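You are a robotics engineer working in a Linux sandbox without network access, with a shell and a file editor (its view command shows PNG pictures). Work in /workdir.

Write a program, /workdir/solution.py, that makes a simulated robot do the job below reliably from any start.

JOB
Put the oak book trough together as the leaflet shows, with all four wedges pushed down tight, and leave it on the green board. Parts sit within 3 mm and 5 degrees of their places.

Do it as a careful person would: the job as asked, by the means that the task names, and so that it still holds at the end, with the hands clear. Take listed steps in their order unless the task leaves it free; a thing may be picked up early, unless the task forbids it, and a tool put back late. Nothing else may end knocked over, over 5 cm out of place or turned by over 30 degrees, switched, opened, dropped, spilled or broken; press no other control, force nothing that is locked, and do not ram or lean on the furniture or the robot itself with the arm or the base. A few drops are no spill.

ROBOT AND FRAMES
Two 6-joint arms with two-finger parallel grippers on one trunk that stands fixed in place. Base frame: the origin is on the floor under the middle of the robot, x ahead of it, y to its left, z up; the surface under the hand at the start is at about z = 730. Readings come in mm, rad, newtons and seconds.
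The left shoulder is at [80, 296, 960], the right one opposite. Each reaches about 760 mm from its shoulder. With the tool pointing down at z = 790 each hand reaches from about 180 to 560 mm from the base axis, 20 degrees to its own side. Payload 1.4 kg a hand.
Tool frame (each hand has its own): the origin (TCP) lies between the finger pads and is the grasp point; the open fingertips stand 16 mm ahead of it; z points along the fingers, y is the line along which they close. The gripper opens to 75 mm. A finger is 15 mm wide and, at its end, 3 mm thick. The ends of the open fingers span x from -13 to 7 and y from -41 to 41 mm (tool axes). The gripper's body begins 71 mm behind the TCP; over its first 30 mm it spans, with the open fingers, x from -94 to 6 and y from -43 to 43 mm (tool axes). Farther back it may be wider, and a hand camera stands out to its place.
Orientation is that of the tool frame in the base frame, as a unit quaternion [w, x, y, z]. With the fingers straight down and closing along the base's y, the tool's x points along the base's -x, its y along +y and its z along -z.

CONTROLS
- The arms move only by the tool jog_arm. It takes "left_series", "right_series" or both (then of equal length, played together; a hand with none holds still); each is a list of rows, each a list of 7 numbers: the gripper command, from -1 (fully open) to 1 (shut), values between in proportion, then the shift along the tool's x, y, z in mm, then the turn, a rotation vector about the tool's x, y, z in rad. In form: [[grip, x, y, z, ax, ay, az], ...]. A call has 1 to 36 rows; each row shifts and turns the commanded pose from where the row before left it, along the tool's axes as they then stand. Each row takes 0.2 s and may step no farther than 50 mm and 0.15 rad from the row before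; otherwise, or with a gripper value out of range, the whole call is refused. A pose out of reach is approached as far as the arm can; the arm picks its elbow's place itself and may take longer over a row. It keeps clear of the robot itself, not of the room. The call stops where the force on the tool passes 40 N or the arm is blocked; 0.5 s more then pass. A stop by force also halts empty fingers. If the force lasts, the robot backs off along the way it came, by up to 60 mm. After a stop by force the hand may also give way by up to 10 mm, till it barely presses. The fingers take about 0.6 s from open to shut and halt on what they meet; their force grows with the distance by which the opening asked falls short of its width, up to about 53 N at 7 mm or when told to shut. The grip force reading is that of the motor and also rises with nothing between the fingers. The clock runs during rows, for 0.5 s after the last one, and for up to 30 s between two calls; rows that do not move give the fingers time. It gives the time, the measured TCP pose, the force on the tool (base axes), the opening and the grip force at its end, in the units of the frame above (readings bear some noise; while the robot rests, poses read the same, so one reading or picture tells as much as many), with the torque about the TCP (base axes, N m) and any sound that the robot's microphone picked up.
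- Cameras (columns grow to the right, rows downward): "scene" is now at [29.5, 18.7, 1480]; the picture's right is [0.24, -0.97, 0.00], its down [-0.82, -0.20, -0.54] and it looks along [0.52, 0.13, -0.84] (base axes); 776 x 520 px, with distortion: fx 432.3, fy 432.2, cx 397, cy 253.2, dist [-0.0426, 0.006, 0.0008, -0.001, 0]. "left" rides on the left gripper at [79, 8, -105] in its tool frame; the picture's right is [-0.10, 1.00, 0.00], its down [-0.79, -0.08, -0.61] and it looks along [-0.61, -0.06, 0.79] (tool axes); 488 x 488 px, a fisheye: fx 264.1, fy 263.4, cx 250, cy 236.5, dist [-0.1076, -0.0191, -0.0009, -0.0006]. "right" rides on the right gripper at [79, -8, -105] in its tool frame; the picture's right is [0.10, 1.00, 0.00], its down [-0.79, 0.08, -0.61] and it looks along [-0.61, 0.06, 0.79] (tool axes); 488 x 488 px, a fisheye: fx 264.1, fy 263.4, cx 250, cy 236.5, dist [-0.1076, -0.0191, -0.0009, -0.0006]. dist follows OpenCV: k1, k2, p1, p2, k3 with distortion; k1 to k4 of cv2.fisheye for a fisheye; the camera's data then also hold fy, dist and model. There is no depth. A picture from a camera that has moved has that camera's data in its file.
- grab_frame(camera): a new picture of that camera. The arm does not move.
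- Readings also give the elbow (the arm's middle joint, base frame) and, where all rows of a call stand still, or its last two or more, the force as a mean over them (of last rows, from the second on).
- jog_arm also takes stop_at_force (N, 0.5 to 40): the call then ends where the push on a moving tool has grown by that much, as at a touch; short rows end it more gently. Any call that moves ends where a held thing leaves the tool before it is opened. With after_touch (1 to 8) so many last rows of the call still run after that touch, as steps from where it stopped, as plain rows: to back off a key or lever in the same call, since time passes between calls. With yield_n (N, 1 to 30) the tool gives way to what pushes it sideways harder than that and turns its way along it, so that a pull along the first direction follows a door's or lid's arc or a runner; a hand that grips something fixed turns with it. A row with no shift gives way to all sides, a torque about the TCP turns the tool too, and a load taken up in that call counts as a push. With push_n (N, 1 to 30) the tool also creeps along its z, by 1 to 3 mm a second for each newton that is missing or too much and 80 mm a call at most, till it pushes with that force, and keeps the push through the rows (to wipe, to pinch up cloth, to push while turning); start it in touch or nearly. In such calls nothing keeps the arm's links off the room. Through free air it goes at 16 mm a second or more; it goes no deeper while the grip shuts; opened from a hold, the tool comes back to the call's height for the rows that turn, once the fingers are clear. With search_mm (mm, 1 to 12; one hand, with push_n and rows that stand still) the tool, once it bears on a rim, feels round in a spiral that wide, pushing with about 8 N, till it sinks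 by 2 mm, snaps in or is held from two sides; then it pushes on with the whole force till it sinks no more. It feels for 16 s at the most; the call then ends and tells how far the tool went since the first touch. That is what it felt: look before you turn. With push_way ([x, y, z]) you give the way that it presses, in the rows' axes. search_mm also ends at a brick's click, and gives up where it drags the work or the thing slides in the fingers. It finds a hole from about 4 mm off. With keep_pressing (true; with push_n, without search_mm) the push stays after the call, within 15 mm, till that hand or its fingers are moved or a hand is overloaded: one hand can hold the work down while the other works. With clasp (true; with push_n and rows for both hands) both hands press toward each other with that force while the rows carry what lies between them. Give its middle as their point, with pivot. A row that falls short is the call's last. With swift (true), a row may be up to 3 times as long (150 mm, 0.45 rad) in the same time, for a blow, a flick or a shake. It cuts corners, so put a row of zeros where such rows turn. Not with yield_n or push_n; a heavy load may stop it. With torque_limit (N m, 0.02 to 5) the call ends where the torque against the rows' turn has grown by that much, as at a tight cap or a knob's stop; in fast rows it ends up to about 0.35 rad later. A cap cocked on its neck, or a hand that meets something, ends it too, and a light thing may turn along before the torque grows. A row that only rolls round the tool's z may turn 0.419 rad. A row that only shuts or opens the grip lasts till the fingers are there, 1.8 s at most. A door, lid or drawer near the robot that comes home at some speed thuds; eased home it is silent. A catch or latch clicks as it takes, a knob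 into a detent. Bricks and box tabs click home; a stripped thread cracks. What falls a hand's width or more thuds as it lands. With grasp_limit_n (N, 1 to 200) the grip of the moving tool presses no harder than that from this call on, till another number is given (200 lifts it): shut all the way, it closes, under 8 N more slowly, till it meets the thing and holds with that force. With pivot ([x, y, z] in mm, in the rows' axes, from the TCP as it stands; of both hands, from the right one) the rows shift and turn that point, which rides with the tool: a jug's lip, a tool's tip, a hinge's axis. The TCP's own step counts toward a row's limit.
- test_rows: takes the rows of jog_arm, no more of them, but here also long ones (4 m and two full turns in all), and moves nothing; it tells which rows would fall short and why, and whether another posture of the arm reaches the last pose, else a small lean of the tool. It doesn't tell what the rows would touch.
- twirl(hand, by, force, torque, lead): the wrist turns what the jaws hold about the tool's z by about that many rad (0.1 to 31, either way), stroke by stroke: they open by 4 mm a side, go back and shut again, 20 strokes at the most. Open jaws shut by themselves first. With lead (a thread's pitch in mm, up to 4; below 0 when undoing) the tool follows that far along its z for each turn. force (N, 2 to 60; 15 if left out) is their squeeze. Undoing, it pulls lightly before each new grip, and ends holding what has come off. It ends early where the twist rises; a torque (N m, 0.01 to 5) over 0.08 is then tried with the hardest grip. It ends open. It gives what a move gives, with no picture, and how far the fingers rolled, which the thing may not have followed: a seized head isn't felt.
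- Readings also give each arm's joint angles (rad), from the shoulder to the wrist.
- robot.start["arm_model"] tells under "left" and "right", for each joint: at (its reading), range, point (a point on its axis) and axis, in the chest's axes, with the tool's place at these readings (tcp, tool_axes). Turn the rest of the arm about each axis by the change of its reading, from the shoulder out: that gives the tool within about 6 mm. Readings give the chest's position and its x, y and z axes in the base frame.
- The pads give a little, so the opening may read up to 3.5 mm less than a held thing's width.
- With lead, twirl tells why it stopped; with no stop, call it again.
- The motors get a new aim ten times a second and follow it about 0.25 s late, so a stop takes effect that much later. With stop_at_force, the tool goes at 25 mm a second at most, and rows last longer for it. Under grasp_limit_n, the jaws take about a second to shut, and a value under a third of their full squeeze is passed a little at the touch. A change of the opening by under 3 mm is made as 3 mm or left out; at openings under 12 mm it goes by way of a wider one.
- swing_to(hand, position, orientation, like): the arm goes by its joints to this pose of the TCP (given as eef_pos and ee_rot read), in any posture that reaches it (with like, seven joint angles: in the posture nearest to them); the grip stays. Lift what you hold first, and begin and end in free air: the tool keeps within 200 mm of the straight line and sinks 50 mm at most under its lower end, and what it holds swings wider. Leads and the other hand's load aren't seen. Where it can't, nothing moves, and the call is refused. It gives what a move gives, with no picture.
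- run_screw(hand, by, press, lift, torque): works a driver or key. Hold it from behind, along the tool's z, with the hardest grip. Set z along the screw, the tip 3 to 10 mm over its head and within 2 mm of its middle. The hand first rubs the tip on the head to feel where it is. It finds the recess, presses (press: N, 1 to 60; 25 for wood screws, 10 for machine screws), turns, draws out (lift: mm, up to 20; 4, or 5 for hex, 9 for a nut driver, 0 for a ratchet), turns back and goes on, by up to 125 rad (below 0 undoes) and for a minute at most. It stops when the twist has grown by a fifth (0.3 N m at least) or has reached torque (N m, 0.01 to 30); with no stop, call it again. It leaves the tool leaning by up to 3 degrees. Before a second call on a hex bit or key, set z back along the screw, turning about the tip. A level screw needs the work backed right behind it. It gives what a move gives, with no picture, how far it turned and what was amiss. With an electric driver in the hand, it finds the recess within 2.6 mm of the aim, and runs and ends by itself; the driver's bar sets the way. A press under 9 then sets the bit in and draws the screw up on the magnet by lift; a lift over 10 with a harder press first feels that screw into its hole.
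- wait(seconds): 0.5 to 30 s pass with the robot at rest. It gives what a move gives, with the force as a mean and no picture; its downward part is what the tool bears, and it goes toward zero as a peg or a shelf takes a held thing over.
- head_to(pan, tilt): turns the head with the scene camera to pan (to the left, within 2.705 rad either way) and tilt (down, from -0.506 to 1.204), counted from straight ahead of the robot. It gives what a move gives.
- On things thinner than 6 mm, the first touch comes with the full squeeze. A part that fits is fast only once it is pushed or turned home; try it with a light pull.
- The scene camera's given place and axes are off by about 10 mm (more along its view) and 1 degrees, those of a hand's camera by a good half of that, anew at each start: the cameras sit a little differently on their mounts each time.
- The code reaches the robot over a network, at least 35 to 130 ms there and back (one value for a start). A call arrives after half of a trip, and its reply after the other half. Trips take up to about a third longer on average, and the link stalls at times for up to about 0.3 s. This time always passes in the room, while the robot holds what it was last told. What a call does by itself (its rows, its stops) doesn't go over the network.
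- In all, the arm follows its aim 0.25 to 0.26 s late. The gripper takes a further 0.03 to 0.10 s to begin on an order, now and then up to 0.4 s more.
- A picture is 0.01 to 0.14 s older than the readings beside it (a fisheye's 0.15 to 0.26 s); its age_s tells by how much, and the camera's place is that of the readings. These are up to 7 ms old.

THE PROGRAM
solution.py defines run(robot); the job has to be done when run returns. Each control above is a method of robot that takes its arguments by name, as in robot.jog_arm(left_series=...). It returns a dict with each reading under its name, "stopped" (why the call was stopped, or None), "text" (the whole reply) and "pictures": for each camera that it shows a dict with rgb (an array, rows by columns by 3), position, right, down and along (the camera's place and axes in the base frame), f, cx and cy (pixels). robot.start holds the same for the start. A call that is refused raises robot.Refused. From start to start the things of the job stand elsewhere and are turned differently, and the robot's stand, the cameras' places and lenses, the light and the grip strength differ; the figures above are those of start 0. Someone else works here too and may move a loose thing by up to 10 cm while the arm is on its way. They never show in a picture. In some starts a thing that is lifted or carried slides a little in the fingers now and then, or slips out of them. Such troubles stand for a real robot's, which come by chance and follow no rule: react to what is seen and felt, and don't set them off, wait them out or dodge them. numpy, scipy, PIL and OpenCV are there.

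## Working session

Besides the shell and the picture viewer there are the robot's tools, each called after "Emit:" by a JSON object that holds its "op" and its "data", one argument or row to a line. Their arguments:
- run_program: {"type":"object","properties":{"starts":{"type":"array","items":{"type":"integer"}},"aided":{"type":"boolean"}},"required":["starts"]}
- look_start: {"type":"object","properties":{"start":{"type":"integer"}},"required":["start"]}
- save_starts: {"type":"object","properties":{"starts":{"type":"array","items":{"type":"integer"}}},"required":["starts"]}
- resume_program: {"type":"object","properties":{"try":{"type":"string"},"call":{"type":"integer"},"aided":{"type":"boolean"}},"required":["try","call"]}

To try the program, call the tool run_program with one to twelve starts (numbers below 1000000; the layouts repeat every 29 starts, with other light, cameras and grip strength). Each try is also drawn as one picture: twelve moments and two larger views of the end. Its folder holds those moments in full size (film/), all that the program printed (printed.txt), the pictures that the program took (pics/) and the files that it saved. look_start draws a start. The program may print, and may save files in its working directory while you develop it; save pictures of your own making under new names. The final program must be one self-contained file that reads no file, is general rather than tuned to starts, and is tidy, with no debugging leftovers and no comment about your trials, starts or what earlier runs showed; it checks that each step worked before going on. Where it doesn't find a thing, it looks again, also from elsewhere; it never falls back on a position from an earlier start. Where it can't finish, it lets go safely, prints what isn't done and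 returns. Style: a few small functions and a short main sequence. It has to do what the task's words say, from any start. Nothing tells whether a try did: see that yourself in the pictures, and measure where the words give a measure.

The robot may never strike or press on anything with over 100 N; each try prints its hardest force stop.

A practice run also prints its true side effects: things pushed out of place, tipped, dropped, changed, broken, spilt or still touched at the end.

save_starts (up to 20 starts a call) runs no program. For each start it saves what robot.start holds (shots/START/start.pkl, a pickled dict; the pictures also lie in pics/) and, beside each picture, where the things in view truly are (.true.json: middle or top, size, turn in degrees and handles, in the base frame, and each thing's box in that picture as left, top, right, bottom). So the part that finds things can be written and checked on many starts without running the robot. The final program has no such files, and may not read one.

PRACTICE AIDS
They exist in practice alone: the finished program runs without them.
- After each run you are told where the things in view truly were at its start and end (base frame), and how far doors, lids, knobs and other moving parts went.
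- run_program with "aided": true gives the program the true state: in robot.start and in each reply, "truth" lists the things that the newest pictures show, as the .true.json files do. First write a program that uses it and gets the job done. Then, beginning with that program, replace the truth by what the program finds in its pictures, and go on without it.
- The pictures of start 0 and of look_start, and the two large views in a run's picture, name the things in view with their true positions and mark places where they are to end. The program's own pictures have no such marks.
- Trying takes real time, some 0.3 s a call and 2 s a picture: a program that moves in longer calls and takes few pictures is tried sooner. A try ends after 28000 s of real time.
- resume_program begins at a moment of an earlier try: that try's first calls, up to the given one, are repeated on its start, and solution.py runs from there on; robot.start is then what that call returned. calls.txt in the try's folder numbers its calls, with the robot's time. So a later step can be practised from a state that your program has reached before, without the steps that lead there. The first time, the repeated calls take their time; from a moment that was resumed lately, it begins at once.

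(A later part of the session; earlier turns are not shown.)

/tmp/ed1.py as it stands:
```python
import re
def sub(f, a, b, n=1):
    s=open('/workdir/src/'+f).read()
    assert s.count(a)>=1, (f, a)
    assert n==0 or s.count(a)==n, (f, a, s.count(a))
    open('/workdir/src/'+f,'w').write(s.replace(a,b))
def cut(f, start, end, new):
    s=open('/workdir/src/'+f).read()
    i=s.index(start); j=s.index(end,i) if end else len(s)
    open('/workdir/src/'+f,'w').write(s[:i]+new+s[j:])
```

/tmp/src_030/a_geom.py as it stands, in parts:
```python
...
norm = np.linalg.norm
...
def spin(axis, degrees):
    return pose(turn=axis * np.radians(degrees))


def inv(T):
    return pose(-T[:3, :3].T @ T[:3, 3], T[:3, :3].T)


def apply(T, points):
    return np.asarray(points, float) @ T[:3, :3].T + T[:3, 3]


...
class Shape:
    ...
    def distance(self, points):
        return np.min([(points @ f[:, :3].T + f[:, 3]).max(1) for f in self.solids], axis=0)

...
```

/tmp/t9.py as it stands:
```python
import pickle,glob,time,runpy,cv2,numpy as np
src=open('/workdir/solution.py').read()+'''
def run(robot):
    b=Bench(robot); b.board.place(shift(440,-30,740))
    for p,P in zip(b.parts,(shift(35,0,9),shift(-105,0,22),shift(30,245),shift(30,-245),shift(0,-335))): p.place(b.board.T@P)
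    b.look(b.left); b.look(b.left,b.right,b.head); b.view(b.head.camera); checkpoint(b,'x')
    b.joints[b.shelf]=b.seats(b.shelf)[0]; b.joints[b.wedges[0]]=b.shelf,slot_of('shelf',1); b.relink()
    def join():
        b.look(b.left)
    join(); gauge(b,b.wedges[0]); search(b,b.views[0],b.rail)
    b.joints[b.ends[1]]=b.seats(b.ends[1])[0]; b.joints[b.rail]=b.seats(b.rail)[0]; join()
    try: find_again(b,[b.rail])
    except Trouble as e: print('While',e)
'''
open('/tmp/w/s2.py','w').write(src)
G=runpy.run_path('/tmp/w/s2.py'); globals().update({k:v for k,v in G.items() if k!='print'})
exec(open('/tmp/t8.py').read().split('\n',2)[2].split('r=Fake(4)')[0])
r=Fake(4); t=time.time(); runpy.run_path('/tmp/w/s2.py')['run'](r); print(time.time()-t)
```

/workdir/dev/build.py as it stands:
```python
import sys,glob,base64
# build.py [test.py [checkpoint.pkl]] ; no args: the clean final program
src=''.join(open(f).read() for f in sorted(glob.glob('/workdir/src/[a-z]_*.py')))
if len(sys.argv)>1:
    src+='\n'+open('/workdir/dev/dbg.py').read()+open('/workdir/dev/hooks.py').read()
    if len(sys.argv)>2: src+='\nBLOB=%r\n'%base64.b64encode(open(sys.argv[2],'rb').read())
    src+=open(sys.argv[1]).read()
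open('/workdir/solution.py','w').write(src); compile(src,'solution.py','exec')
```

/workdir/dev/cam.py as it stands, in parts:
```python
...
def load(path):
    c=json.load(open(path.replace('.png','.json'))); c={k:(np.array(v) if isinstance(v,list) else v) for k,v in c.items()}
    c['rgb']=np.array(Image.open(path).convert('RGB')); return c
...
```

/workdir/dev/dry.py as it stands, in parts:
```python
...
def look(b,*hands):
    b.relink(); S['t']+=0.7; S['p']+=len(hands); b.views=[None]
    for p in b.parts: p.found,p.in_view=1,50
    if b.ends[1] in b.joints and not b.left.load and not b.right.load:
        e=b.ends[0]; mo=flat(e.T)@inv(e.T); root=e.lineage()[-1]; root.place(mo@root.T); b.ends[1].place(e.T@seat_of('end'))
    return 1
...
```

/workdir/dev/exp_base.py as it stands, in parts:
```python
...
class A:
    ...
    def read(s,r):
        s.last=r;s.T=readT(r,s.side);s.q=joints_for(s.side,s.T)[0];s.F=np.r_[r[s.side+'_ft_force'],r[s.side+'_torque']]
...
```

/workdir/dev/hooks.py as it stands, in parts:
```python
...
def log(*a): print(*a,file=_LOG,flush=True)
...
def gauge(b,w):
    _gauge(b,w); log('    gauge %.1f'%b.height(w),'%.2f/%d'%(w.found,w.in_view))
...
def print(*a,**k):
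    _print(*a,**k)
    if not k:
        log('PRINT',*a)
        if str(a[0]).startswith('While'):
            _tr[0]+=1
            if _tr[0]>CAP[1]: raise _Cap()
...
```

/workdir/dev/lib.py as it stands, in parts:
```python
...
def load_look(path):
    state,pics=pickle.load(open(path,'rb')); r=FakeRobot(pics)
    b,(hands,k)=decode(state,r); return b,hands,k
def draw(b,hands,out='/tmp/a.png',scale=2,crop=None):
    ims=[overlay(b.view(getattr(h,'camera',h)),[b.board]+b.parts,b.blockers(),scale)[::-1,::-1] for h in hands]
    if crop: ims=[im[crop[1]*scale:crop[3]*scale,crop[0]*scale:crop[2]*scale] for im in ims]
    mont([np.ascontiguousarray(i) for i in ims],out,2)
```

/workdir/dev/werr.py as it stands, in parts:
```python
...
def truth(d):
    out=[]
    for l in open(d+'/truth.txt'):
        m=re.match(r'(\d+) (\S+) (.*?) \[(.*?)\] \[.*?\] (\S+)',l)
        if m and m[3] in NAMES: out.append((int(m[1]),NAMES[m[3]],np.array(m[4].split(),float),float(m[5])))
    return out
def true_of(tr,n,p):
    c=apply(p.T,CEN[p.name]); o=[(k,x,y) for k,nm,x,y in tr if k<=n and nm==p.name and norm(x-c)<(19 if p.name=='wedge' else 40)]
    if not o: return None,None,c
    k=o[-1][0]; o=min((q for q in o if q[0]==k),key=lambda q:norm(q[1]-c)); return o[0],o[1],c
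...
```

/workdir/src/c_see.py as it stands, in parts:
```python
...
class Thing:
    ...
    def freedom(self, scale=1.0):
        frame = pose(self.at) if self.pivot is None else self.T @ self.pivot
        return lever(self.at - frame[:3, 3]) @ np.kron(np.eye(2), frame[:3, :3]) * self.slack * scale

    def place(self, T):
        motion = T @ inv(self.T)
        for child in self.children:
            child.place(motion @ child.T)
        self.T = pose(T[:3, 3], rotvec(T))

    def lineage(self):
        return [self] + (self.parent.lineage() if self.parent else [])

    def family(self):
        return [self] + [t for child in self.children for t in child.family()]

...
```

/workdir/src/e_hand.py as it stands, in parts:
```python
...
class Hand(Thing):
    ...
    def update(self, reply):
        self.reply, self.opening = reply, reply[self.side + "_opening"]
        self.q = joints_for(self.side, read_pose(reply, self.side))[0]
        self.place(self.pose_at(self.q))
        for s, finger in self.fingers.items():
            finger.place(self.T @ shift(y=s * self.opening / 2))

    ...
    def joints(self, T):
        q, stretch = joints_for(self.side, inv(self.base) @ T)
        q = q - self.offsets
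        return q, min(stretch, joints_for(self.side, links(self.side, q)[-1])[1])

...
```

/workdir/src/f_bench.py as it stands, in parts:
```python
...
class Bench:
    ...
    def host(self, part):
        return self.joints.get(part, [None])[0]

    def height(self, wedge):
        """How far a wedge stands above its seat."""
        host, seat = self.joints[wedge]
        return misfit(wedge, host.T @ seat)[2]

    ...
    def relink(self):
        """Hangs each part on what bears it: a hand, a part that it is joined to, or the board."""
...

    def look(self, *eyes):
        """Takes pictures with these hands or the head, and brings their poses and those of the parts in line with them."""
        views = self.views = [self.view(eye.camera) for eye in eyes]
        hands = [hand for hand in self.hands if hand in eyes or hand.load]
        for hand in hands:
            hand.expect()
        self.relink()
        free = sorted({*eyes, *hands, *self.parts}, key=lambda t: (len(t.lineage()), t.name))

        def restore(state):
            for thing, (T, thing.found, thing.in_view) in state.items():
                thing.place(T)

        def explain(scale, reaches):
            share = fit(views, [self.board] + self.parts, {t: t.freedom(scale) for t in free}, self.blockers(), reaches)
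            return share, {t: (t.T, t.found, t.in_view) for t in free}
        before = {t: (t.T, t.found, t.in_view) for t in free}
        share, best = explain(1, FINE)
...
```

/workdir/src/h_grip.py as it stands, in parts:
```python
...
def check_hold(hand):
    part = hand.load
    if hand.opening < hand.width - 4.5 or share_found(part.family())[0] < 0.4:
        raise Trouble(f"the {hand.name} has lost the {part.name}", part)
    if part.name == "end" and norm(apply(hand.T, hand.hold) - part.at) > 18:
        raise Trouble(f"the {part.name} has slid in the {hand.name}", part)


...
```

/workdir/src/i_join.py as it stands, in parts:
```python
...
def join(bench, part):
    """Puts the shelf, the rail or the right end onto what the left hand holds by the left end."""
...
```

```bash
cd /workdir; cat > dev/replay.py <<'EOF'
# replay.py rundir n0 n1 : runs the stored looks one after the other with the present estimator
import sys
_a=sys.argv[:]; __name__='x'
exec(open('/workdir/dev/werr.py').read())
d,n0,n1=_a[1],int(_a[2]),int(_a[3]); tr=truth(d); L=open(d+'/log.txt').read().split('\n')
idx={int(l.split()[1]):i for i,l in enumerate(L) if l.startswith('  look')}
b=None
for n in range(n0,n1+1):
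    try: s,eyes,_=load_look('%s/k%03d.pkl'%(d,n))
    except FileNotFoundError: continue
    ev=[l for l in L[idx.get(n-1,-1)+1:idx.get(n,0)] if not l.startswith(' ')]
    if b is None or any(l.startswith(('search','find_again')) for l in ev): b=s; m=lambda x:x
    else:
        S_=[*s.parts,*s.hands,s.head]; B_=[*b.parts,*b.hands,b.head]; m=lambda x:None if x is None else B_[[i for i,y in enumerate(S_) if y is x][0]]
        for h in s.hands:
            g=m(h)
            if g.load is not m(h.load) and h.load: g.hold=apply(inv(g.T),m(h.load).at); g.firm=False
            g.load,g.standing,g.width=m(h.load),h.standing,h.width
            if hasattr(h,'unbent') and 'hold' in h.__dict__ and int(d.split('/')[-1][:3])>30:
                g.firm=h.firm
                if h.burden and not g.burden: g.unbent=g.offsets
                if g.burden and not h.burden: g.offsets=g.unbent
                g.burden=h.burden
        b.joints={m(p):(m(h),T) for p,(h,T) in s.joints.items()}; b.tight=[m(w) for w in s.tight]
        for p in s.parts: m(p).handled=p.handled
        b.relink(); b.robot=s.robot
        for h in s.hands:
            if h.load in s.wedges and ((inv(h.T)@h.load.T)[:3,0]@(inv(m(h).T)@m(h.load).T)[:3,0])<0: m(h.load).place(m(h.load).T@spin(Z,180))
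    r=max((h.reply for h in s.hands),key=lambda r:r['time_s'])
    for h in b.hands: h.update(r)
    t=time.process_time(); sh=b.look(*[m(e) for e in eyes])
    o='%d %-3s %s %.2f (%.1fs) %s |'%(n,''.join(h.name[0] for h in eyes),L[idx[n]].split()[4] if n in idx else '-',sh,time.process_time()-t,' '.join('%s%.2f'%(p.name[0],p.found) for p in b.parts if p.in_view>10))
    for p in [b.shelf,b.rail,*b.ends]+[w for w in b.wedges if b.host(w) is not b.block]:
        k,x,c=true_of(tr,n,p)
        if p.handled: o+=' %s%s'%(p.name[0],'?' if x is None else (c-x).round().astype(int))
    for h in b.hands:
        if h.load:
            try: check_hold(h)
            except Trouble as e: o+=' !!'+str(e)
    print(o,' '.join(e.split()[0] for e in ev),flush=True)
    if _a[4:] and n in map(int,_a[4:]): draw(b,[m(e) for e in eyes],'/tmp/r%d.png'%n)
EOF
(python3 dev/replay.py runs/030_start43 60 70 > /tmp/r43.txt 2>&1 &  python3 dev/replay.py runs/030_start44 0 80 > /tmp/r44.txt 2>&1; wait); cat /tmp/r43.txt /tmp/r44.txt | cut -c1-210
```

```text
60 r   0.99 0.99 (0.8s) s0.99 r0.99 e0.95 | s[13  3  0] r[12  2  0] e[12  4 -1] w[13  2 -3] 
61 r   0.97 0.98 (0.8s) s0.99 r0.97 e0.95 | s[13  3  0] r[13  3 -1] e[12  4 -1] w[13  2 -3] lift
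62 l   0.97 0.96 (1.1s) s0.99 r0.97 e0.93 e0.95 w0.48 | s[13  3 -1] r[13  1 -1] e[12  3 -1] w[13  2 -3] take
63 l   0.97 0.96 (1.1s) s0.99 r1.00 e0.93 w0.52 | s[13  3 -1] r[13  2  0] e[12  3 -2] w[13  2 -3] 
64 l   0.95 0.93 (0.9s) s1.00 r1.00 e0.86 w0.64 | s[13  3 -1] r[13  2  0] e[13  3 -2] w[14  2 -3] 
65 l   0.97 0.97 (0.6s) s1.00 e0.93 w0.76 | s[14  4 -1] r[14  2 -1] e[14  4 -1] w[14  2 -4] !!the right hand has lost the rail bring_together lift
66 l   0.47 0.92 (3.6s) s1.00 e0.89 e0.87 w0.52 | s[14  3 -1] r[14  2 -1] e[14  3 -1] w[13  2 -3] !!the end has slid in the left hand !!the right hand has lost the rail 
67 l   0.44 0.94 (0.8s) s1.00 e0.91 e0.88 w0.85 | s[14  3 -1] r[13  2 -1] e[13  2 -2] w[14  3 -5] !!the end has slid in the left hand !!the right hand has lost the rail 
68 lrh 0.48 0.78 (9.8s) s0.99 r0.92 e0.32 e0.91 w0.84 | s[12  2 -1] r[13  2  0] e[12  3 -1] w[12  2 -5] !!the end has slid in the left hand 
69 lrh 0.74 0.81 (8.6s) s0.99 r0.89 e0.22 e0.95 w0.78 | s[12  2  0] r[13  2  1] e[11  3  0] w[12  3 -4] !!the end has slid in the left hand feed
70 lrh 0.85 0.81 (6.6s) s1.00 r0.89 e0.18 e0.94 w0.76 | s[12  3  0] r[13  2  1] e[11  3  0] w[12  2 -5] !!the end has slid in the left hand 
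0 r   0.96 0.96 (1.5s) s1.00 r0.90 e0.90 | park park search search search search search join take
1 r   0.95 0.95 (0.9s) s1.00 r0.91 e0.92 | 
2 r   0.93 0.93 (0.9s) s1.00 r0.76 e0.89 | 
3 r   0.97 0.97 (0.9s) s1.00 r0.88 e0.98 | 
4 r   0.93 0.92 (0.8s) s1.00 r0.80 e0.82 | s[  5 -15  -1] lift
5 l   0.97 0.98 (0.5s) s0.98 r1.00 e0.96 | s[  3 -15  -1] take
6 l   0.97 0.97 (0.6s) s0.99 e0.94 | s[  3 -15   0] 
7 l   0.99 0.99 (0.6s) s0.99 e0.99 | s[  3 -14   0] 
8 l   0.97 0.97 (0.4s) s0.89 e0.98 | s[  3 -16   2] e[  7 -14  -1] bring_together lift
9 l   0.97 0.97 (0.7s) s0.98 r0.89 e0.99 | s[  4 -15   0] e[  6 -13  -2] 
10 l   0.98 0.97 (0.6s) s0.98 r0.92 e0.98 | s[  3 -15   0] e[  7 -13  -2] 
11 lrh 0.97 0.97 (1.5s) s1.00 r0.95 e0.96 | s[  3 -13   0] e[  7 -12  -1] 
12 lrh 0.97 0.97 (1.7s) s0.99 r0.93 e0.97 | s[  4 -12   0] e[  7 -12  -1] feed
13 lrh 0.96 0.96 (2.1s) s0.98 r0.93 e0.94 | s[  4 -12   0] e[  7 -12   0] 
14 lrh 0.96 0.96 (1.2s) s0.99 r0.90 e0.95 | s[  4 -12  -1] e[  6 -12   0] 
15 lr  0.97 0.97 (0.7s) s0.98 r0.95 e0.95 | s[  4 -11   0] e[  6 -11   0] 
16 lr  0.98 0.98 (1.6s) s0.99 r0.95 e0.97 | s[  4 -11   0] e[  6 -10   0] 
17 r   0.99 0.98 (1.1s) s0.99 r0.99 e0.92 | s[  4 -11   0] e[  5 -12   0] release
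18 r   0.98 0.97 (1.1s) s0.98 r0.97 e0.99 b0.99 w0.97 w0.86 w0.70 w0.75 | s[  4 -11  -1] e[  5 -12   1] checkpoint fasten supply_wedge draw_wedge take
19 r   0.97 0.95 (1.0s) s0.97 r1.00 e0.96 b1.00 w0.95 w0.79 w0.67 | s[  4 -11  -1] e[  5 -12   0] 
20 r   0.95 0.96 (0.9s) s0.97 r0.94 e0.97 b1.00 w0.96 w1.00 | s[  4 -10  -1] e[  4 -12   0] 
21 r   0.95 0.96 (0.9s) s0.98 e0.93 b1.00 w0.97 w1.00 | s[  4 -11  -1] e[  4 -12   0] move_block put_down
22 r   0.97 0.96 (0.9s) s0.97 r0.96 e0.95 b1.00 w0.96 w0.94 w1.00 w0.81 | s[  4 -11   0] e[  5 -13   0] release
23 r   0.95 0.96 (1.0s) s0.92 r1.00 e0.97 b0.98 w0.93 w1.00 w1.00 w1.00 | s[  4 -11   0] e[  5 -13   0] take
24 r   0.96 0.96 (1.2s) s0.96 r0.98 e0.96 b0.97 w0.84 w0.97 w1.00 w1.00 | s[  4 -11   0] e[  5 -13   0] 
25 r   0.98 0.98 (1.2s) s1.00 r0.98 e0.98 b0.98 w1.00 w1.00 w1.00 w1.00 | s[  3 -13   0] e[  5 -13   0] 
26 r   0.97 0.97 (1.1s) s1.00 r0.98 e0.98 b0.98 w1.00 w1.00 w1.00 w1.00 | s[  3 -12   0] e[  5 -13   0] 
27 r   0.96 0.95 (0.9s) s0.94 r0.98 e0.95 b0.96 w0.94 w1.00 w1.00 w1.00 | s[  3 -12   0] e[  5 -13   0] 
28 r   0.97 0.97 (1.6s) s0.99 r1.00 e0.99 b0.98 w0.95 w1.00 w1.00 w1.00 | s[  3 -12  -1] e[  4 -12  -1] w[ -3 -15   3] lift
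29 l   0.99 0.98 (1.0s) s1.00 r0.99 e0.93 | s[  4 -12   0] e[  6 -12  -1] w[ -3 -15   3] !!the right hand has lost the wedge lay_by put_down
30 l   0.99 0.99 (0.6s) s1.00 r0.98 e0.97 | s[  4 -12  -1] e[  6 -12   0] w[ -3 -15   3] !!the right hand has lost the wedge 
31 l   0.97 0.97 (0.5s) s0.99 r0.98 e0.91 | s[  3 -13   1] e[  4 -13   0] w[ -3 -15   3] !!the right hand has lost the wedge release
32 r   0.95 0.93 (1.0s) s0.97 r0.97 e0.98 e0.77 w0.81 | s[  3 -13   1] e[  4 -13   0] w[ -2 -14   4] hand_over
33 l   0.99 0.99 (0.7s) s0.91 r1.00 e0.99 b0.97 w1.00 w1.00 | s[  3 -12   1] e[  4 -12   0] w[ -1 -12   1] take
34 l   0.98 0.98 (0.3s) r1.00 e0.98 b0.97 w0.97 w1.00 | s[  3 -12   1] e[  4 -12   0] w[ -1 -12   1] 
35 l   0.98 0.98 (0.5s) r1.00 e0.97 b0.95 w0.99 w1.00 | s[  3 -12   1] e[  4 -12   0] w[  0 -12   0] 
36 r   0.87 0.84 (2.2s) s0.51 r0.81 e0.95 b0.95 w0.61 | s[  3 -13   1] e[  4 -13   0] w[  0 -13   0] release
37 l   0.94 0.95 (0.5s) s0.98 r0.97 e0.93 e0.94 b0.88 w0.97 | s[  4 -13   1] e[  5 -12   0] w[  6 -11   0] start_wedge
38 l   0.94 0.94 (0.4s) s0.98 r0.96 e0.94 e0.95 b1.00 w0.71 | s[  4 -13   1] e[  5 -13   0] w[  5 -11   0] feed
39 l   0.95 0.95 (0.4s) s1.00 r0.98 e0.94 e0.96 b0.88 w0.77 | s[  3 -12   1] e[  5 -13   0] w[  5 -11   0] 
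40 l   0.94 0.94 (0.4s) s1.00 r0.96 e1.00 e0.96 b0.81 w0.71 | s[  4 -12   1] e[  5 -12   0] w[  5 -11   0] 
41 l   0.93 0.93 (0.4s) s0.95 r0.98 e0.88 e0.95 b0.87 w0.73 | s[  3 -12   1] e[  6 -12   0] w[  4 -10   0] 
42 l   0.94 0.94 (0.4s) s0.98 r0.96 e0.94 e0.95 b0.71 w0.75 | s[  4 -12   1] e[  5 -11   0] w[  5 -10   0] 
43 l   0.88 0.88 (0.4s) s0.98 r0.99 e0.82 e0.90 w0.75 | s[  4 -10   1] e[  5 -10   0] w[ 5 -9  0] 
44 l   0.95 0.95 (0.4s) s1.00 r0.98 e0.96 e0.96 b0.89 w0.75 | s[  4 -11   1] e[  5 -11   0] w[  6 -10   0] 
45 l   0.87 0.87 (0.5s) s0.80 r0.94 e1.00 e0.92 w0.81 | s[ 4 -8  1] e[ 6 -8  0] w[ 5 -7  0] 
46 l   0.88 0.89 (0.5s) s0.94 r0.97 e0.93 w0.85 | s[ 4 -6  1] e[ 5 -7  0] w[ 5 -6  1] 
47 l   0.90 0.88 (0.5s) s0.87 r0.96 e0.95 w0.81 | s[ 3 -6  1] e[ 6 -8  0] w[ 6 -6  1] 
48 l   0.92 0.93 (0.5s) s0.89 r0.97 e0.95 w0.85 | s[ 3 -5  1] e[ 5 -6 -1] w[ 5 -6  0] 
49 l   0.92 0.93 (0.5s) s0.85 r0.96 e0.92 e0.96 w0.92 | s[ 3 -5  1] e[ 5 -5  0] w[ 4 -5  0] 
50 l   0.91 0.92 (0.4s) s0.97 r0.98 e1.00 e0.89 b0.87 w0.85 | s[ 4 -6  1] e[ 5 -6  0] w[ 4 -4  0] 
51 l   0.89 0.89 (0.5s) s0.84 r0.97 e1.00 e0.94 b0.92 w0.90 | s[ 3 -4  1] e[ 5 -5  0] w[ 5 -3  0] 
52 l   0.90 0.90 (0.5s) s0.94 r0.95 e1.00 e0.96 b1.00 w0.90 | s[ 3 -3  1] e[ 5 -4  0] w[ 5 -3  0] 
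53 l   0.87 0.90 (0.5s) s0.94 r0.98 e1.00 e0.97 b0.73 w0.91 | s[ 2 -2  1] e[ 4 -4  0] w[ 4 -3  0] 
54 l   0.91 0.92 (0.5s) s0.84 r0.96 e0.94 e0.99 b0.83 w0.93 | s[ 2 -1  1] e[ 4 -4  0] w[ 4 -2  0] 
55 l   0.92 0.95 (0.5s) s0.89 r0.96 e0.93 e0.98 w0.91 | s[2 0 1] e[ 3 -1  0] w[ 3  0 -1] 
56 l   0.85 0.88 (0.5s) s0.90 r0.90 e0.92 e0.95 b0.88 w0.90 | s[3 0 1] e[ 4 -2  0] w[4 0 0] 
57 l   0.86 0.90 (0.5s) s0.89 r0.97 e0.86 e0.99 b0.93 w0.88 | s[2 2 1] e[ 5 -1 -1] w[4 0 0] 
58 l   0.87 0.90 (0.5s) s0.88 r0.99 e1.00 e0.98 b0.93 w0.87 | s[3 2 2] e[5 0 0] w[ 4  1 -1] 
59 l   0.89 0.94 (0.5s) s0.87 r0.98 e0.95 e0.99 b1.00 w0.85 | s[3 3 2] e[ 4  0 -1] w[4 2 0] 
60 l   0.89 0.92 (0.5s) s0.86 r0.98 e0.95 e0.97 b0.92 w0.87 | s[3 3 2] e[ 4  1 -1] w[4 2 0] 
61 l   0.85 0.85 (0.5s) s0.75 r0.97 e0.92 e0.96 b0.94 w0.84 | s[3 4 2] e[4 3 0] w[3 4 0] 
62 l   0.88 0.94 (0.5s) s0.94 r0.95 e0.71 e0.99 b0.86 w0.90 | s[2 5 2] e[4 3 0] w[4 3 0] 
63 l   0.85 0.89 (0.4s) s0.97 r0.95 e0.86 e0.99 b0.79 w0.85 | s[2 3 2] e[4 2 0] w[ 4  3 -1] 
64 l   0.85 0.91 (0.4s) s0.94 r0.97 e0.92 e0.99 b0.79 w0.93 | s[2 2 2] e[ 4  1 -1] w[ 3  3 -1] 
65 l   0.84 0.89 (0.4s) s0.84 r0.97 e0.92 e0.97 b0.94 w0.96 | s[3 2 2] e[ 3  0 -1] w[ 3  2 -1] 
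66 l   0.85 0.90 (0.4s) s0.89 r0.97 e0.85 e0.99 b0.82 w0.97 | s[2 2 2] e[ 4  1 -1] w[4 2 0] 
67 l   0.88 0.90 (0.5s) s0.73 r0.94 e0.92 e0.95 b0.87 w0.89 | s[2 2 2] e[4 2 0] w[ 3  3 -1] 
68 l   0.81 0.89 (0.5s) s0.85 r0.87 e1.00 e0.94 b0.85 w0.74 | s[1 3 2] e[ 3  3 -1] w[ 2  5 -1] 
69 l   0.83 0.92 (0.5s) s0.62 r0.98 e1.00 e0.93 b1.00 w0.95 | s[-2 10  3] e[3 9 1] w[ 3 11 -1] drive
70 l   0.75 0.92 (1.3s) s0.79 r0.95 e0.80 e0.93 b1.00 w0.96 | s[-3 14  3] e[ 1 14  1] w[ 1 15  0] 
71 l   0.74 0.90 (1.3s) s0.70 r0.94 e0.75 e0.95 b0.76 w0.93 | s[-4 25  3] e[-1 23  1] w? 
72 l   0.73 0.92 (0.4s) s1.00 r0.91 e0.70 e0.93 b0.89 w0.95 | s[-2 21  3] e[ 0 20  2] w[ 0 19  1] release
73 l   0.71 0.86 (0.8s) s0.69 r0.95 e0.62 e0.95 b0.94 w0.97 | s[-2 18  3] e[ 1 17  2] w[ 2 16  1] checkpoint fasten take
74 l   0.75 0.85 (0.7s) s0.94 r0.99 e0.49 e0.98 b0.76 w0.45 | s[-1 16  3] e[ 0 16  1] w[ 1 14  1] 
75 l   0.69 0.84 (1.5s) s0.76 r0.92 e0.61 e0.96 b0.91 w0.26 | s[-1 15  3] e[ 0 15  1] w[-2 16 -1] 
76 l   0.66 0.50 (1.5s) s0.40 r0.95 e0.37 b0.94 w0.28 | s[-21  28   3] e[-25  28   2] w? 
77 l   0.32 0.33 (2.7s) s0.26 r0.79 e0.12 e0.08 b0.78 w0.20 | s[ -6 -17   7] e[  0 -16   2] w? PRINT recover park park find_again search search search search search
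78 r   0.77 0.76 (2.0s) s0.90 r0.36 e0.50 e0.94 b0.95 w1.00 | s[ -5 -13   7] e[  2 -13   2] w? search park
79 l   0.33 0.30 (2.5s) s0.34 r0.47 e0.45 e0.23 w0.28 | s[-4 -8  7] e[-3 -7  1] w? search fasten take
80 l   0.24 0.60 (2.7s) s0.57 r0.21 e0.28 e0.95 b0.00 w0.02 | s[-6 -4  7] e[-25  -9  -2] w? 
```

```bash
cd /workdir; cat > /tmp/ed4.py <<'EOF'
exec(open('/tmp/ed1.py').read())
f='f_bench.py'
sub(f,'''    def look(self, *eyes):''','''    def out_of_touch(self, root):
        """Whether a part lies on the board, with all that hangs on it, far from both hands."""
        return not root.parent and all(p.shape.distance(apply(inv(p.T), [hand.at for hand in self.hands])).min() > 110 for p in root.family())

    def look(self, *eyes):''')
sub(f,'''key=lambda t: (len(t.lineage()), t.name))
''','''key=lambda t: (len(t.lineage()), t.name))
        landmarks = [p for p in self.parts if self.out_of_touch(p)]
''')
sub(f,'''{t: t.freedom(scale) for t in free}''','''{t: t.freedom(scale / 6 if t in landmarks else scale) for t in free}''')
EOF
python3 /tmp/ed4.py; (python3 dev/replay.py runs/030_start44 0 80 > /tmp/r44.txt 2>&1 & python3 dev/replay.py runs/030_start48 0 90 > /tmp/r48.txt 2>&1 ; wait); sed -e 's/!!the right hand has lost the wedge//' /tmp/r44.txt | awk 'NR%4==0 || NR>68' | cut -c1-150; echo; sed -e 's/!!the right hand has lost the wedge//' /tmp/r48.txt | awk 'NR%4==0 || NR>44' | cut -c1-150
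```

```text
3 r   0.97 0.97 (0.4s) s1.00 r0.89 e0.96 | 
7 l   0.99 0.99 (0.5s) s0.99 e0.98 | s[  3 -13   0] 
11 lrh 0.97 0.97 (1.7s) s1.00 r0.95 e0.96 | s[  3 -12   0] e[  7 -12  -1] 
15 lr  0.97 0.97 (1.3s) s0.98 r0.95 e0.94 | s[  4 -11   0] e[  6 -11   0] 
19 r   0.97 0.95 (1.0s) s0.96 r1.00 e0.96 b1.00 w0.95 w0.79 w0.67 | s[  4 -10  -1] e[  5 -12   0] 
23 r   0.95 0.96 (0.6s) s0.92 r1.00 e0.97 b0.98 w0.93 w1.00 w1.00 w1.00 | s[  4 -11   0] e[  5 -12   0] take
27 r   0.96 0.95 (0.7s) s0.94 r0.97 e0.95 b0.96 w0.94 w1.00 w1.00 w1.00 | s[  4 -12   0] e[  5 -12   0] 
31 l   0.97 0.97 (0.7s) s0.99 r0.98 e0.91 | s[  3 -13   1] e[  4 -13   0] w[ -3 -15   4]  release
35 l   0.98 0.98 (0.6s) r1.00 e0.98 b0.95 w0.97 w1.00 | s[  3 -13   1] e[  4 -13   0] w[  0 -12   0] 
39 l   0.95 0.95 (0.7s) s0.98 r0.98 e0.94 e0.96 b0.88 w0.77 | s[  3 -12   1] e[  5 -13   0] w[  5 -11   0] 
43 l   0.88 0.87 (0.6s) s0.95 r0.98 e0.82 e0.90 w0.75 | s[  4 -10   1] e[  5 -10   0] w[ 5 -8  0] 
47 l   0.90 0.88 (0.6s) s0.89 r0.96 e0.95 w0.81 | s[ 3 -6  1] e[ 6 -8  0] w[ 6 -6  1] 
51 l   0.89 0.89 (0.6s) s0.84 r0.97 e0.88 e0.94 b0.92 w0.90 | s[ 3 -4  1] e[ 5 -5  0] w[ 5 -3  0] 
55 l   0.92 0.95 (0.6s) s0.87 r0.99 e0.93 e0.98 w0.91 | s[2 0 1] e[ 3 -1  0] w[ 3  0 -1] 
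59 l   0.89 0.94 (0.7s) s0.86 r0.98 e1.00 e0.99 b1.00 w0.85 | s[3 3 2] e[ 4  0 -1] w[4 2 0] 
63 l   0.85 0.89 (0.4s) s0.98 r0.97 e0.89 e0.99 b0.79 w0.84 | s[2 3 2] e[4 2 0] w[ 4  3 -1] 
67 l   0.88 0.90 (0.7s) s0.71 r0.95 e0.96 e0.95 b0.88 w0.87 | s[2 2 2] e[4 2 0] w[ 3  3 -1] 
68 l   0.81 0.89 (0.6s) s0.83 r0.88 e1.00 e0.93 b0.86 w0.74 | s[1 3 2] e[ 3  3 -1] w[ 2  5 -1] 
69 l   0.83 0.92 (0.7s) s0.62 r0.98 e1.00 e0.93 b1.00 w0.95 | s[-2 10  3] e[3 9 1] w[ 3 11 -1] drive
70 l   0.75 0.90 (1.6s) s0.64 r0.94 e0.74 e0.93 b1.00 w0.98 | s[-1 13  3] e[ 3 12  1] w[ 3 13 -1] 
71 l   0.74 0.89 (1.7s) s0.69 r0.91 e0.70 e0.95 b0.84 w0.93 | s[-1 24  3] e[ 2 23  0] w? 
72 l   0.73 0.90 (1.0s) s0.95 r0.91 e0.61 e0.93 b0.89 w0.95 | s[ 0 19  3] e[ 3 18  1] w[ 4 17  0] release
73 l   0.71 0.87 (1.3s) s0.62 r0.96 e0.62 e0.96 b0.83 w0.95 | s[ 1 16  3] e[ 4 16  0] w[ 5 14  0] checkpoint fasten take
74 l   0.75 0.90 (2.3s) s0.79 r1.00 e0.72 e0.99 b0.80 w0.83 | s[-2 13  3] e[3 7 0] w[ 3 12 -1] 
75 l   0.69 0.82 (1.6s) s0.62 r0.91 e0.60 e0.96 b0.95 w0.37 | s[ 1 10  3] e[ 3 10  0] w[ 1 11 -2] 
76 l   0.66 0.50 (1.7s) s0.39 r0.94 e0.37 b0.94 w0.26 | s[-20  24   3] e[-26  26   2] w? 
77 l   0.32 0.32 (3.1s) s0.28 r0.79 e0.13 e0.09 b0.35 w0.18 | s[ -4 -13   7] e[  1 -12   1] w? PRINT recover park park find_again search search search
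78 r   0.77 0.76 (1.9s) s0.93 r0.37 e0.53 e0.95 b0.94 w1.00 | s[ -3 -13   7] e[  2 -13   2] w? search park
79 l   0.33 0.29 (2.2s) s0.32 r0.53 e0.44 e0.22 w0.28 | s[-4 -8  7] e[-4 -7  1] w? search fasten take
80 l   0.24 0.64 (2.5s) s0.75 r0.39 e0.15 e0.96 b0.36 w0.02 | s[-6 -4  9] e[-23 -11   3] w? 

3 r   0.96 0.96 (0.4s) s1.00 r0.90 e0.96 | s[ -1 -24   0] lift
7 l   0.97 0.96 (0.4s) s0.88 e0.96 | s[  0 -26  -1] e[  2 -22   0] bring_together lift
11 lrh 0.97 0.97 (1.9s) s0.99 r0.95 e0.95 | s[ -3 -22  -1] e[  1 -20   0] feed
15 lr  0.98 0.97 (1.6s) s0.98 r0.95 e0.97 | s[ -3 -20   0] e[  1 -21   0] 
19 r   0.99 0.98 (0.6s) s0.98 r0.95 e0.92 b1.00 w0.97 w1.00 w1.00 | s[ -2 -20   0] e[ -1 -20   0] 
23 r   0.93 0.91 (0.5s) s0.87 r1.00 e0.94 b0.98 w0.99 w0.08 | s[  0 -21   0] e[  0 -21   0] 
27 r   0.96 0.96 (0.6s) s0.98 r0.99 e0.95 b0.94 w0.93 w1.00 w0.95 w0.97 | s[ -1 -20   0] e[  1 -21  -1] 
31 l   0.95 0.92 (0.5s) s0.99 r0.97 e0.71 e0.96 | s[ -2 -21   0] e[  1 -21  -1] w?  release
35 l   0.88 0.89 (0.5s) r1.00 e0.85 b0.84 w0.95 | s[ -2 -21   0] e[  1 -21  -1] w? 
39 l   0.92 0.92 (0.6s) s0.97 r0.90 e0.95 b0.76 w0.93 | s[ -3 -22   0] e[  0 -21  -1] w? 
43 l   0.92 0.92 (0.7s) s0.99 r0.93 e0.94 w0.91 | s[ -3 -22   0] e[ -1 -22  -1] w? drive
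44 l   0.91 0.92 (0.5s) s0.97 r0.92 e0.93 w0.95 | s[ -3 -21   0] e[ -1 -21  -1] w? 
45 l   0.93 0.92 (0.5s) s0.96 r0.94 e0.93 w1.00 | s[ -4 -22   0] e[ -2 -22  -1] w? 
46 l   0.91 0.89 (0.5s) s0.98 r0.95 e0.87 e0.90 b0.83 w0.76 | s[ -4 -21   0] e[ -1 -22  -1] w? release
47 l   0.93 0.92 (0.5s) s1.00 r0.95 e0.91 e0.87 b0.90 w0.86 | s[ -4 -21   0] e[  0 -22  -1] w? checkpoint fasten take
48 l   0.91 0.92 (0.5s) s0.98 r0.95 e0.93 e0.76 b0.69 w0.96 | s[ -4 -20   0] e[  0 -21  -1] w? 
49 l   0.89 0.87 (0.5s) s0.85 r0.94 e0.96 w0.41 | s[ -4 -19   0] e[  0 -22  -1] w[ -1 -18  -3] 
50 l   0.91 0.86 (0.5s) s0.98 r0.92 e0.89 w0.38 | s[ -3 -21   0] e[  0 -21  -1] w? 
51 l   0.92 0.87 (0.6s) s1.00 r0.88 e0.95 w0.34 | s[ -3 -21   0] e[  0 -21  -1] w? 
52 l   0.92 0.93 (1.1s) s0.98 r0.92 e0.94 w0.91 | s[ -4 -21   0] e[ -1 -21   0] w? drive
53 l   0.93 0.94 (0.4s) s1.00 r0.92 e0.94 w0.97 | s[ -4 -22   0] e[ -1 -22   0] w? 
54 l   0.93 0.93 (0.6s) s0.97 r0.95 e0.92 w0.97 | s[ -4 -21   0] e[ -2 -21   0] w? 
55 l   0.93 0.92 (0.5s) s1.00 r0.95 e0.92 e0.87 b0.88 w0.83 | s[ -3 -21   0] e[ -1 -21   0] w? release
56 l   0.92 0.91 (0.6s) s0.98 r0.95 e0.90 e0.83 b0.75 w0.89 | s[ -3 -21   0] e[ -1 -21   0] w? checkpoint fasten take
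57 l   0.92 0.90 (0.5s) s1.00 r0.93 e0.95 e0.94 w0.43 | s[ -3 -21   0] e[ -1 -21   0] w? 
58 l   0.90 0.84 (2.0s) s0.88 r0.88 e0.96 w0.35 | s[ -4 -20   0] e[ -1 -21   0] w? 
59 l   0.90 0.87 (0.7s) s0.91 r0.94 e0.95 w0.27 | s[ -4 -20   0] e[ -2 -22   0] w? 
60 l   0.89 0.84 (1.3s) s0.71 r0.94 e0.90 w0.44 | s[ -4 -20   0] e[ -2 -22   0] w? 
61 l   0.91 0.92 (0.8s) s1.00 r0.92 e0.94 w1.00 | s[ -3 -22   0] e[ -2 -22   0] w? drive
62 l   0.94 0.93 (0.6s) s0.98 r0.95 e0.95 w1.00 | s[ -3 -22   0] e[ -2 -21   0] w? 
63 l   0.93 0.93 (0.5s) s1.00 r0.98 e0.94 w1.00 | s[ -4 -21   0] e[ -1 -21   0] w? 
64 l   0.92 0.92 (0.5s) s0.98 r0.98 e0.93 e0.79 b0.84 w0.60 | s[ -4 -21   0] e[ -1 -21   0] w? release
65 l   0.91 0.91 (0.5s) s0.98 r0.95 e0.91 e0.79 b0.85 w0.76 | s[ -4 -21   0] e[ -1 -22   0] w? checkpoint fasten take
66 l   0.92 0.90 (0.6s) s1.00 r0.94 e0.90 e0.94 w0.67 | s[ -4 -21   0] e[ -1 -21   0] w? 
67 l   0.87 0.86 (0.6s) s1.00 r0.77 e0.94 w0.29 | s[ -4 -21   0] e[ -1 -21   0] w? 
68 l   0.88 0.87 (0.5s) s0.98 r0.87 e0.95 w0.24 | s[ -4 -21   0] e[ -1 -21   0] w? 
69 l   0.91 0.89 (0.5s) s1.00 r0.84 e0.94 w0.29 | s[ -4 -21   0] e[ -1 -21   0] w? 
70 l   0.91 0.87 (0.6s) s0.98 r0.94 e0.90 w0.13 | s[ -3 -21   0] e[ -1 -21   0] w? !!the left hand has lost the wedge drive
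71 l   0.95 0.91 (0.5s) s1.00 r0.93 e0.95 w0.23 | s[ -3 -21   0] e[ -1 -21   0] w? !!the left hand has lost the wedge 
72 l   0.94 0.90 (0.6s) s1.00 r0.95 e0.94 w0.20 | s[ -3 -21   0] e[ -1 -22   0] w? !!the left hand has lost the wedge 
73 l   0.93 0.93 (0.5s) s0.98 r0.96 e0.93 e0.92 b0.81 w0.92 | s[ -3 -21   0] e[  0 -20   0] w? release
74 l   0.93 0.91 (0.6s) s1.00 r0.92 e0.91 e0.93 b0.71 w0.74 | s[ -3 -21   0] e[  0 -21   0] w? checkpoint fasten take
75 l   0.94 0.92 (0.5s) s0.98 r0.95 e0.95 e0.76 w0.76 | s[ -3 -21   0] e[  0 -21   0] w? 
76 l   0.90 0.88 (0.5s) s0.98 r0.94 e0.93 w0.39 | s[ -3 -21   0] e[ -1 -21  -1] w? 
77 l   0.89 0.88 (0.4s) s1.00 r0.95 e0.91 w0.57 | s[ -3 -22   0] e[ -2 -21   0] w? drive
78 l   0.89 0.87 (0.5s) s1.00 r0.92 e0.89 w0.57 | s[ -3 -22   0] e[ -1 -21   0] w? 
79 l   0.89 0.88 (0.6s) s1.00 r0.94 e0.90 w0.60 | s[ -4 -22   0] e[ -2 -21   0] w? 
80 l   0.93 0.92 (0.5s) s1.00 r0.97 e0.91 e0.94 b0.86 w0.64 | s[ -4 -22   0] e[ -1 -21   0] w? release
81 l   0.91 0.90 (1.0s) s0.98 r0.92 e0.90 e0.74 b0.76 w0.96 | s[ -4 -22   0] e[ -1 -21   0] w? checkpoint fasten take
82 l   0.89 0.89 (1.0s) s1.00 r0.92 e0.94 e0.82 w0.38 | s[ -4 -21   0] e[ -1 -21   0] w? 
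```

```bash
cd /workdir; cat > /tmp/ed5.py <<'EOF'
exec(open('/tmp/ed1.py').read())
f='f_bench.py'
cut(f,'    def out_of_touch(','    def look(','')
sub(f,'''        landmarks = [p for p in self.parts if self.out_of_touch(p)]
''','')
sub(f,'''t.freedom(scale / 6 if t in landmarks else scale)''','''t.freedom(scale)''')
EOF
python3 /tmp/ed5.py; cat > /tmp/g1.py <<'EOF'
import sys
_a=sys.argv[:]; __name__='x'
exec(open('/workdir/dev/werr.py').read())
for d in _a[1:]:
    tr=truth(d); L=open(d+'/log.txt').read().split('\n')
    ns=[]
    for i,l in enumerate(L):
        if l.startswith('    gauge'):
            ns.append((int([x for x in L[:i] if x.startswith('  look')][-1].split()[1]),l.split()[1]))
    for n,old in ns[:6]:
        b,eyes,_=load_look('%s/k%03d.pkl'%(d,n)); b.look(*eyes)
        w=min((w for w in b.wedges if b.host(w) in b.bars),key=lambda w:norm(w.at+[0,0,60]-eyes[0].at))
        t=time.process_time(); gauge(b,w); c=apply(w.T,(0,0,32)); e=b.ends[0]; k,x,ce=true_of(tr,n,e)
        c2=c+(x-ce)*[1,1,0]
        o=[x for k,nm,x,y in tr if k<=n and nm=='wedge' and norm((x-c2)[:2])<12]
        print(d[-2:],n,b.host(w).name,'old',old,'new %.1f'%b.height(w),'%.2f/%d'%(w.found,w.in_view),'z est %.1f'%c[2],'true',o[-1][2] if o else None,'(%.1fs)'%(time.process_time()-t),flush=True)
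EOF
(python3 /tmp/g1.py runs/030_start{40,41,42,43,48} > /tmp/a1.txt 2>&1 & python3 /tmp/g1.py runs/030_start{46,47,49,50,51} > /tmp/a2.txt 2>&1; wait); cat /tmp/a1.txt /tmp/a2.txt
```

```text
40 61 shelf old -0.1 new 0.5 0.82/39 z est 778.6 true 778.0 (0.2s)
40 105 rail old -3.1 new -1.0 0.62/26 z est 848.0 true 844.0 (0.2s)
41 47 shelf old 8.7 new 8.0 0.75/36 z est 785.7 true 786.0 (0.2s)
41 48 shelf old 8.4 new 8.0 0.86/36 z est 785.7 true 786.0 (0.2s)
41 55 shelf old 1.5 new 2.0 0.76/38 z est 780.1 true 779.0 (0.2s)
41 93 rail old -4.3 new 0.5 0.59/32 z est 849.1 true 844.0 (0.2s)
43 48 shelf old -1.1 new -0.9 0.58/36 z est 777.0 true 777.0 (0.2s)
43 187 rail old 1.6 new 2.0 0.76/25 z est 850.5 true 850.0 (0.2s)
48 46 shelf old 11.6 new 21.6 0.91/44 z est 799.4 true 803.0 (0.2s)
48 47 shelf old 13.3 new 14.0 0.97/37 z est 792.0 true 803.0 (0.2s)
48 55 shelf old 11.5 new 21.6 1.00/21 z est 799.0 true 803.0 (0.2s)
48 56 shelf old 11.5 new 23.1 0.95/40 z est 800.7 true 803.0 (0.2s)
48 64 shelf old 11.5 new 23.1 1.00/20 z est 800.4 true 803.0 (0.2s)
48 65 shelf old 12.6 new 20.1 0.94/36 z est 797.6 true 803.0 (0.2s)
46 58 shelf old 0.7 new 0.5 0.78/36 z est 778.6 true 778.0 (0.2s)
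46 105 rail old -1.5 new -1.0 0.67/30 z est 846.9 true 846.0 (0.2s)
47 90 shelf old -0.3 new -1.0 0.95/44 z est 776.0 true 777.0 (0.2s)
47 135 rail old -1.3 new -1.1 0.71/35 z est 846.7 true 844.0 (0.3s)
49 45 shelf old -1.1 new -0.9 0.83/29 z est 777.6 true 777.0 (0.2s)
49 86 rail old 3.9 new 3.5 0.76/25 z est 851.2 true 852.0 (0.2s)
49 87 rail old 3.9 new 3.5 0.70/20 z est 850.5 true 852.0 (0.2s)
49 92 rail old -3.6 new -1.0 0.52/25 z est 846.3 true 844.0 (0.2s)
50 50 shelf old 15.1 new 15.5 0.97/39 z est 793.9 true 803.0 (0.2s)
50 51 shelf old 14.1 new 15.5 0.87/38 z est 793.7 true 803.0 (0.2s)
50 59 shelf old 15.1 new 26.1 0.80/46 z est 803.8 true 803.0 (0.2s)
50 60 shelf old 13.5 new 18.6 0.95/20 z est 796.3 true 803.0 (0.2s)
50 67 shelf old 15.6 new 27.6 0.83/41 z est 805.5 true 803.0 (0.2s)
50 68 shelf old 11.3 new 11.1 1.00/19 z est 789.0 true 803.0 (0.2s)
51 51 shelf old 16.2 new 17.1 0.98/41 z est 795.1 true 803.0 (0.3s)
51 52 shelf old 14.0 new 24.6 0.91/43 z est 802.2 true 803.0 (0.2s)
51 60 shelf old 15.6 new 32.0 0.69/54 z est 809.9 true 803.0 (0.2s)
51 61 shelf old 14.3 new 21.6 0.83/18 z est 798.9 true 803.0 (0.2s)
51 68 shelf old 14.9 new 23.1 0.90/30 z est 800.8 true 803.0 (0.2s)
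51 69 shelf old 13.8 new 14.0 0.88/17 z est 791.6 true 803.0 (0.2s)
```

```bash
cd /workdir; echo 'CAP[:]=[330,3]' > /tmp/cap.py; python3 dev/build.py /tmp/cap.py; sed -i 's/def join():/def press_home():/; s/join(); gauge/press_home(); gauge/; s/; join()$/; press_home()/' /tmp/t9.py; cd /tmp/w && python3 /tmp/t9.py 2>&1 | tail -5
```

```text
10.575637578964233
```

Emit:
{"op": "run_program", "data": {
  "starts": [52,53],
  "aided": true
}}

```text
start 52: the program ran to its end; ended at 100 s after 45 calls; force stops 0; side effects: none; picture: runs/031_start52/film.png
truly, at the start (base frame, mm): green board top [526.0, 162.0, 740.0], turned -90.0 degrees; trough shelf middle [561.0, 163.0, 749.0], turned -90.0 degrees; trough rail middle [421.0, 162.0, 762.0], turned -90.0 degrees; trough end middle [555.0, 408.0, 808.0], turned -90.0 degrees; dark wedge middle [468.0, -173.0, 777.0], turned -90.0 degrees; dark wedge middle [508.0, -173.0, 777.0], turned -90.0 degrees; trough end middle [558.0, -82.0, 808.0], turned -90.0 degrees; dark wedge middle [548.0, -172.0, 777.0], turned -90.0 degrees; dark wedge middle [588.0, -172.0, 777.0], turned -90.0 degrees; book trough parts board middle [526.0, 162.0, 735.0], turned -90.0 degrees; turned knob middle [675.0, -512.0, 923.0], turned -90.0 degrees; split spindle middle [664.0, -435.0, 812.0], turned -90.0 degrees; spindle middle [675.0, -559.0, 826.0], turned -90.0 degrees; top rail middle [675.0, -630.0, 896.0], turned -90.0 degrees; spindle middle [675.0, -606.0, 826.0], turned -90.0 degrees; spindle middle [675.0, -653.0, 826.0], turned -90.0 degrees
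truly, at the end (base frame, mm): green board top [526.0, 162.0, 740.0], turned -90.0 degrees; trough shelf middle [561.0, 163.0, 749.0], turned -90.0 degrees; trough rail middle [421.0, 162.0, 762.0], turned -90.0 degrees; trough end middle [567.0, 341.0, 764.0], turned -90.0 degrees; dark wedge middle [468.0, -173.0, 777.0], turned -90.0 degrees; dark wedge middle [508.0, -173.0, 777.0], turned -90.0 degrees; trough end middle [558.0, -82.0, 808.0], turned -90.0 degrees; dark wedge middle [548.0, -172.0, 777.0], turned -90.0 degrees; dark wedge middle [588.0, -172.0, 777.0], turned -90.0 degrees; book trough parts board middle [526.0, 162.0, 735.0], turned -90.0 degrees; book trough leaflet middle [850.0, 199.0, 863.0], turned -78.0 degrees; wedge block middle [528.0, -173.0, 755.0], turned -90.0 degrees; turned knob middle [675.0, -512.0, 923.0], turned -90.0 degrees; split spindle middle [664.0, -435.0, 812.0], turned -90.0 degrees
While putting the shelf on: the shelf is not where it was
While putting the shelf on: the end was not found
While putting the shelf on: the left hand cannot reach its place
While putting the shelf on: the shelf is not where it was
cap

start 53: the program ran to its end; ended at 339 s after 254 calls; force stops 0; side effects: trough rail is still touched; trough end0 is still touched; picture: runs/031_start53/film.png
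truly, at the start (base frame, mm): green board top [431.0, 126.0, 740.0], turned -88.0 degrees; trough shelf middle [466.0, 127.0, 749.0], turned -88.0 degrees; trough rail middle [326.0, 122.0, 762.0], turned -88.0 degrees; trough end middle [452.0, 372.0, 808.0], turned -88.0 degrees; dark wedge middle [383.0, -211.0, 777.0], turned -88.0 degrees; dark wedge middle [423.0, -210.0, 777.0], turned -88.0 degrees; trough end middle [470.0, -118.0, 808.0], turned -88.0 degrees; dark wedge middle [463.0, -208.0, 777.0], turned -88.0 degrees; dark wedge middle [503.0, -207.0, 777.0], turned -88.0 degrees; wedge block middle [443.0, -209.0, 755.0], turned -88.0 degrees; book trough parts board middle [431.0, 126.0, 735.0], turned -88.0 degrees
truly, at the end (base frame, mm): green board top [431.0, 126.0, 740.0], turned -88.0 degrees; trough shelf middle [331.0, 42.0, 768.0], turned -98.0 degrees; trough rail middle [388.0, -25.0, 826.0], turned -99.0 degrees; trough end middle [368.0, 154.0, 809.0], turned -98.0 degrees; dark wedge middle [350.0, 175.0, 779.0], turned -98.0 degrees; dark wedge middle [404.0, -196.0, 777.0], turned -88.0 degrees; trough end middle [470.0, -118.0, 808.0], turned -88.0 degrees; dark wedge middle [444.0, -194.0, 777.0], turned -88.0 degrees; dark wedge middle [484.0, -192.0, 777.0], turned -88.0 degrees; book trough parts board middle [431.0, 126.0, 735.0], turned -88.0 degrees; wedge block middle [424.0, -195.0, 755.0], turned -88.0 degrees; book trough leaflet middle [743.0, 41.0, 863.0], turned -91.0 degrees
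cap
```

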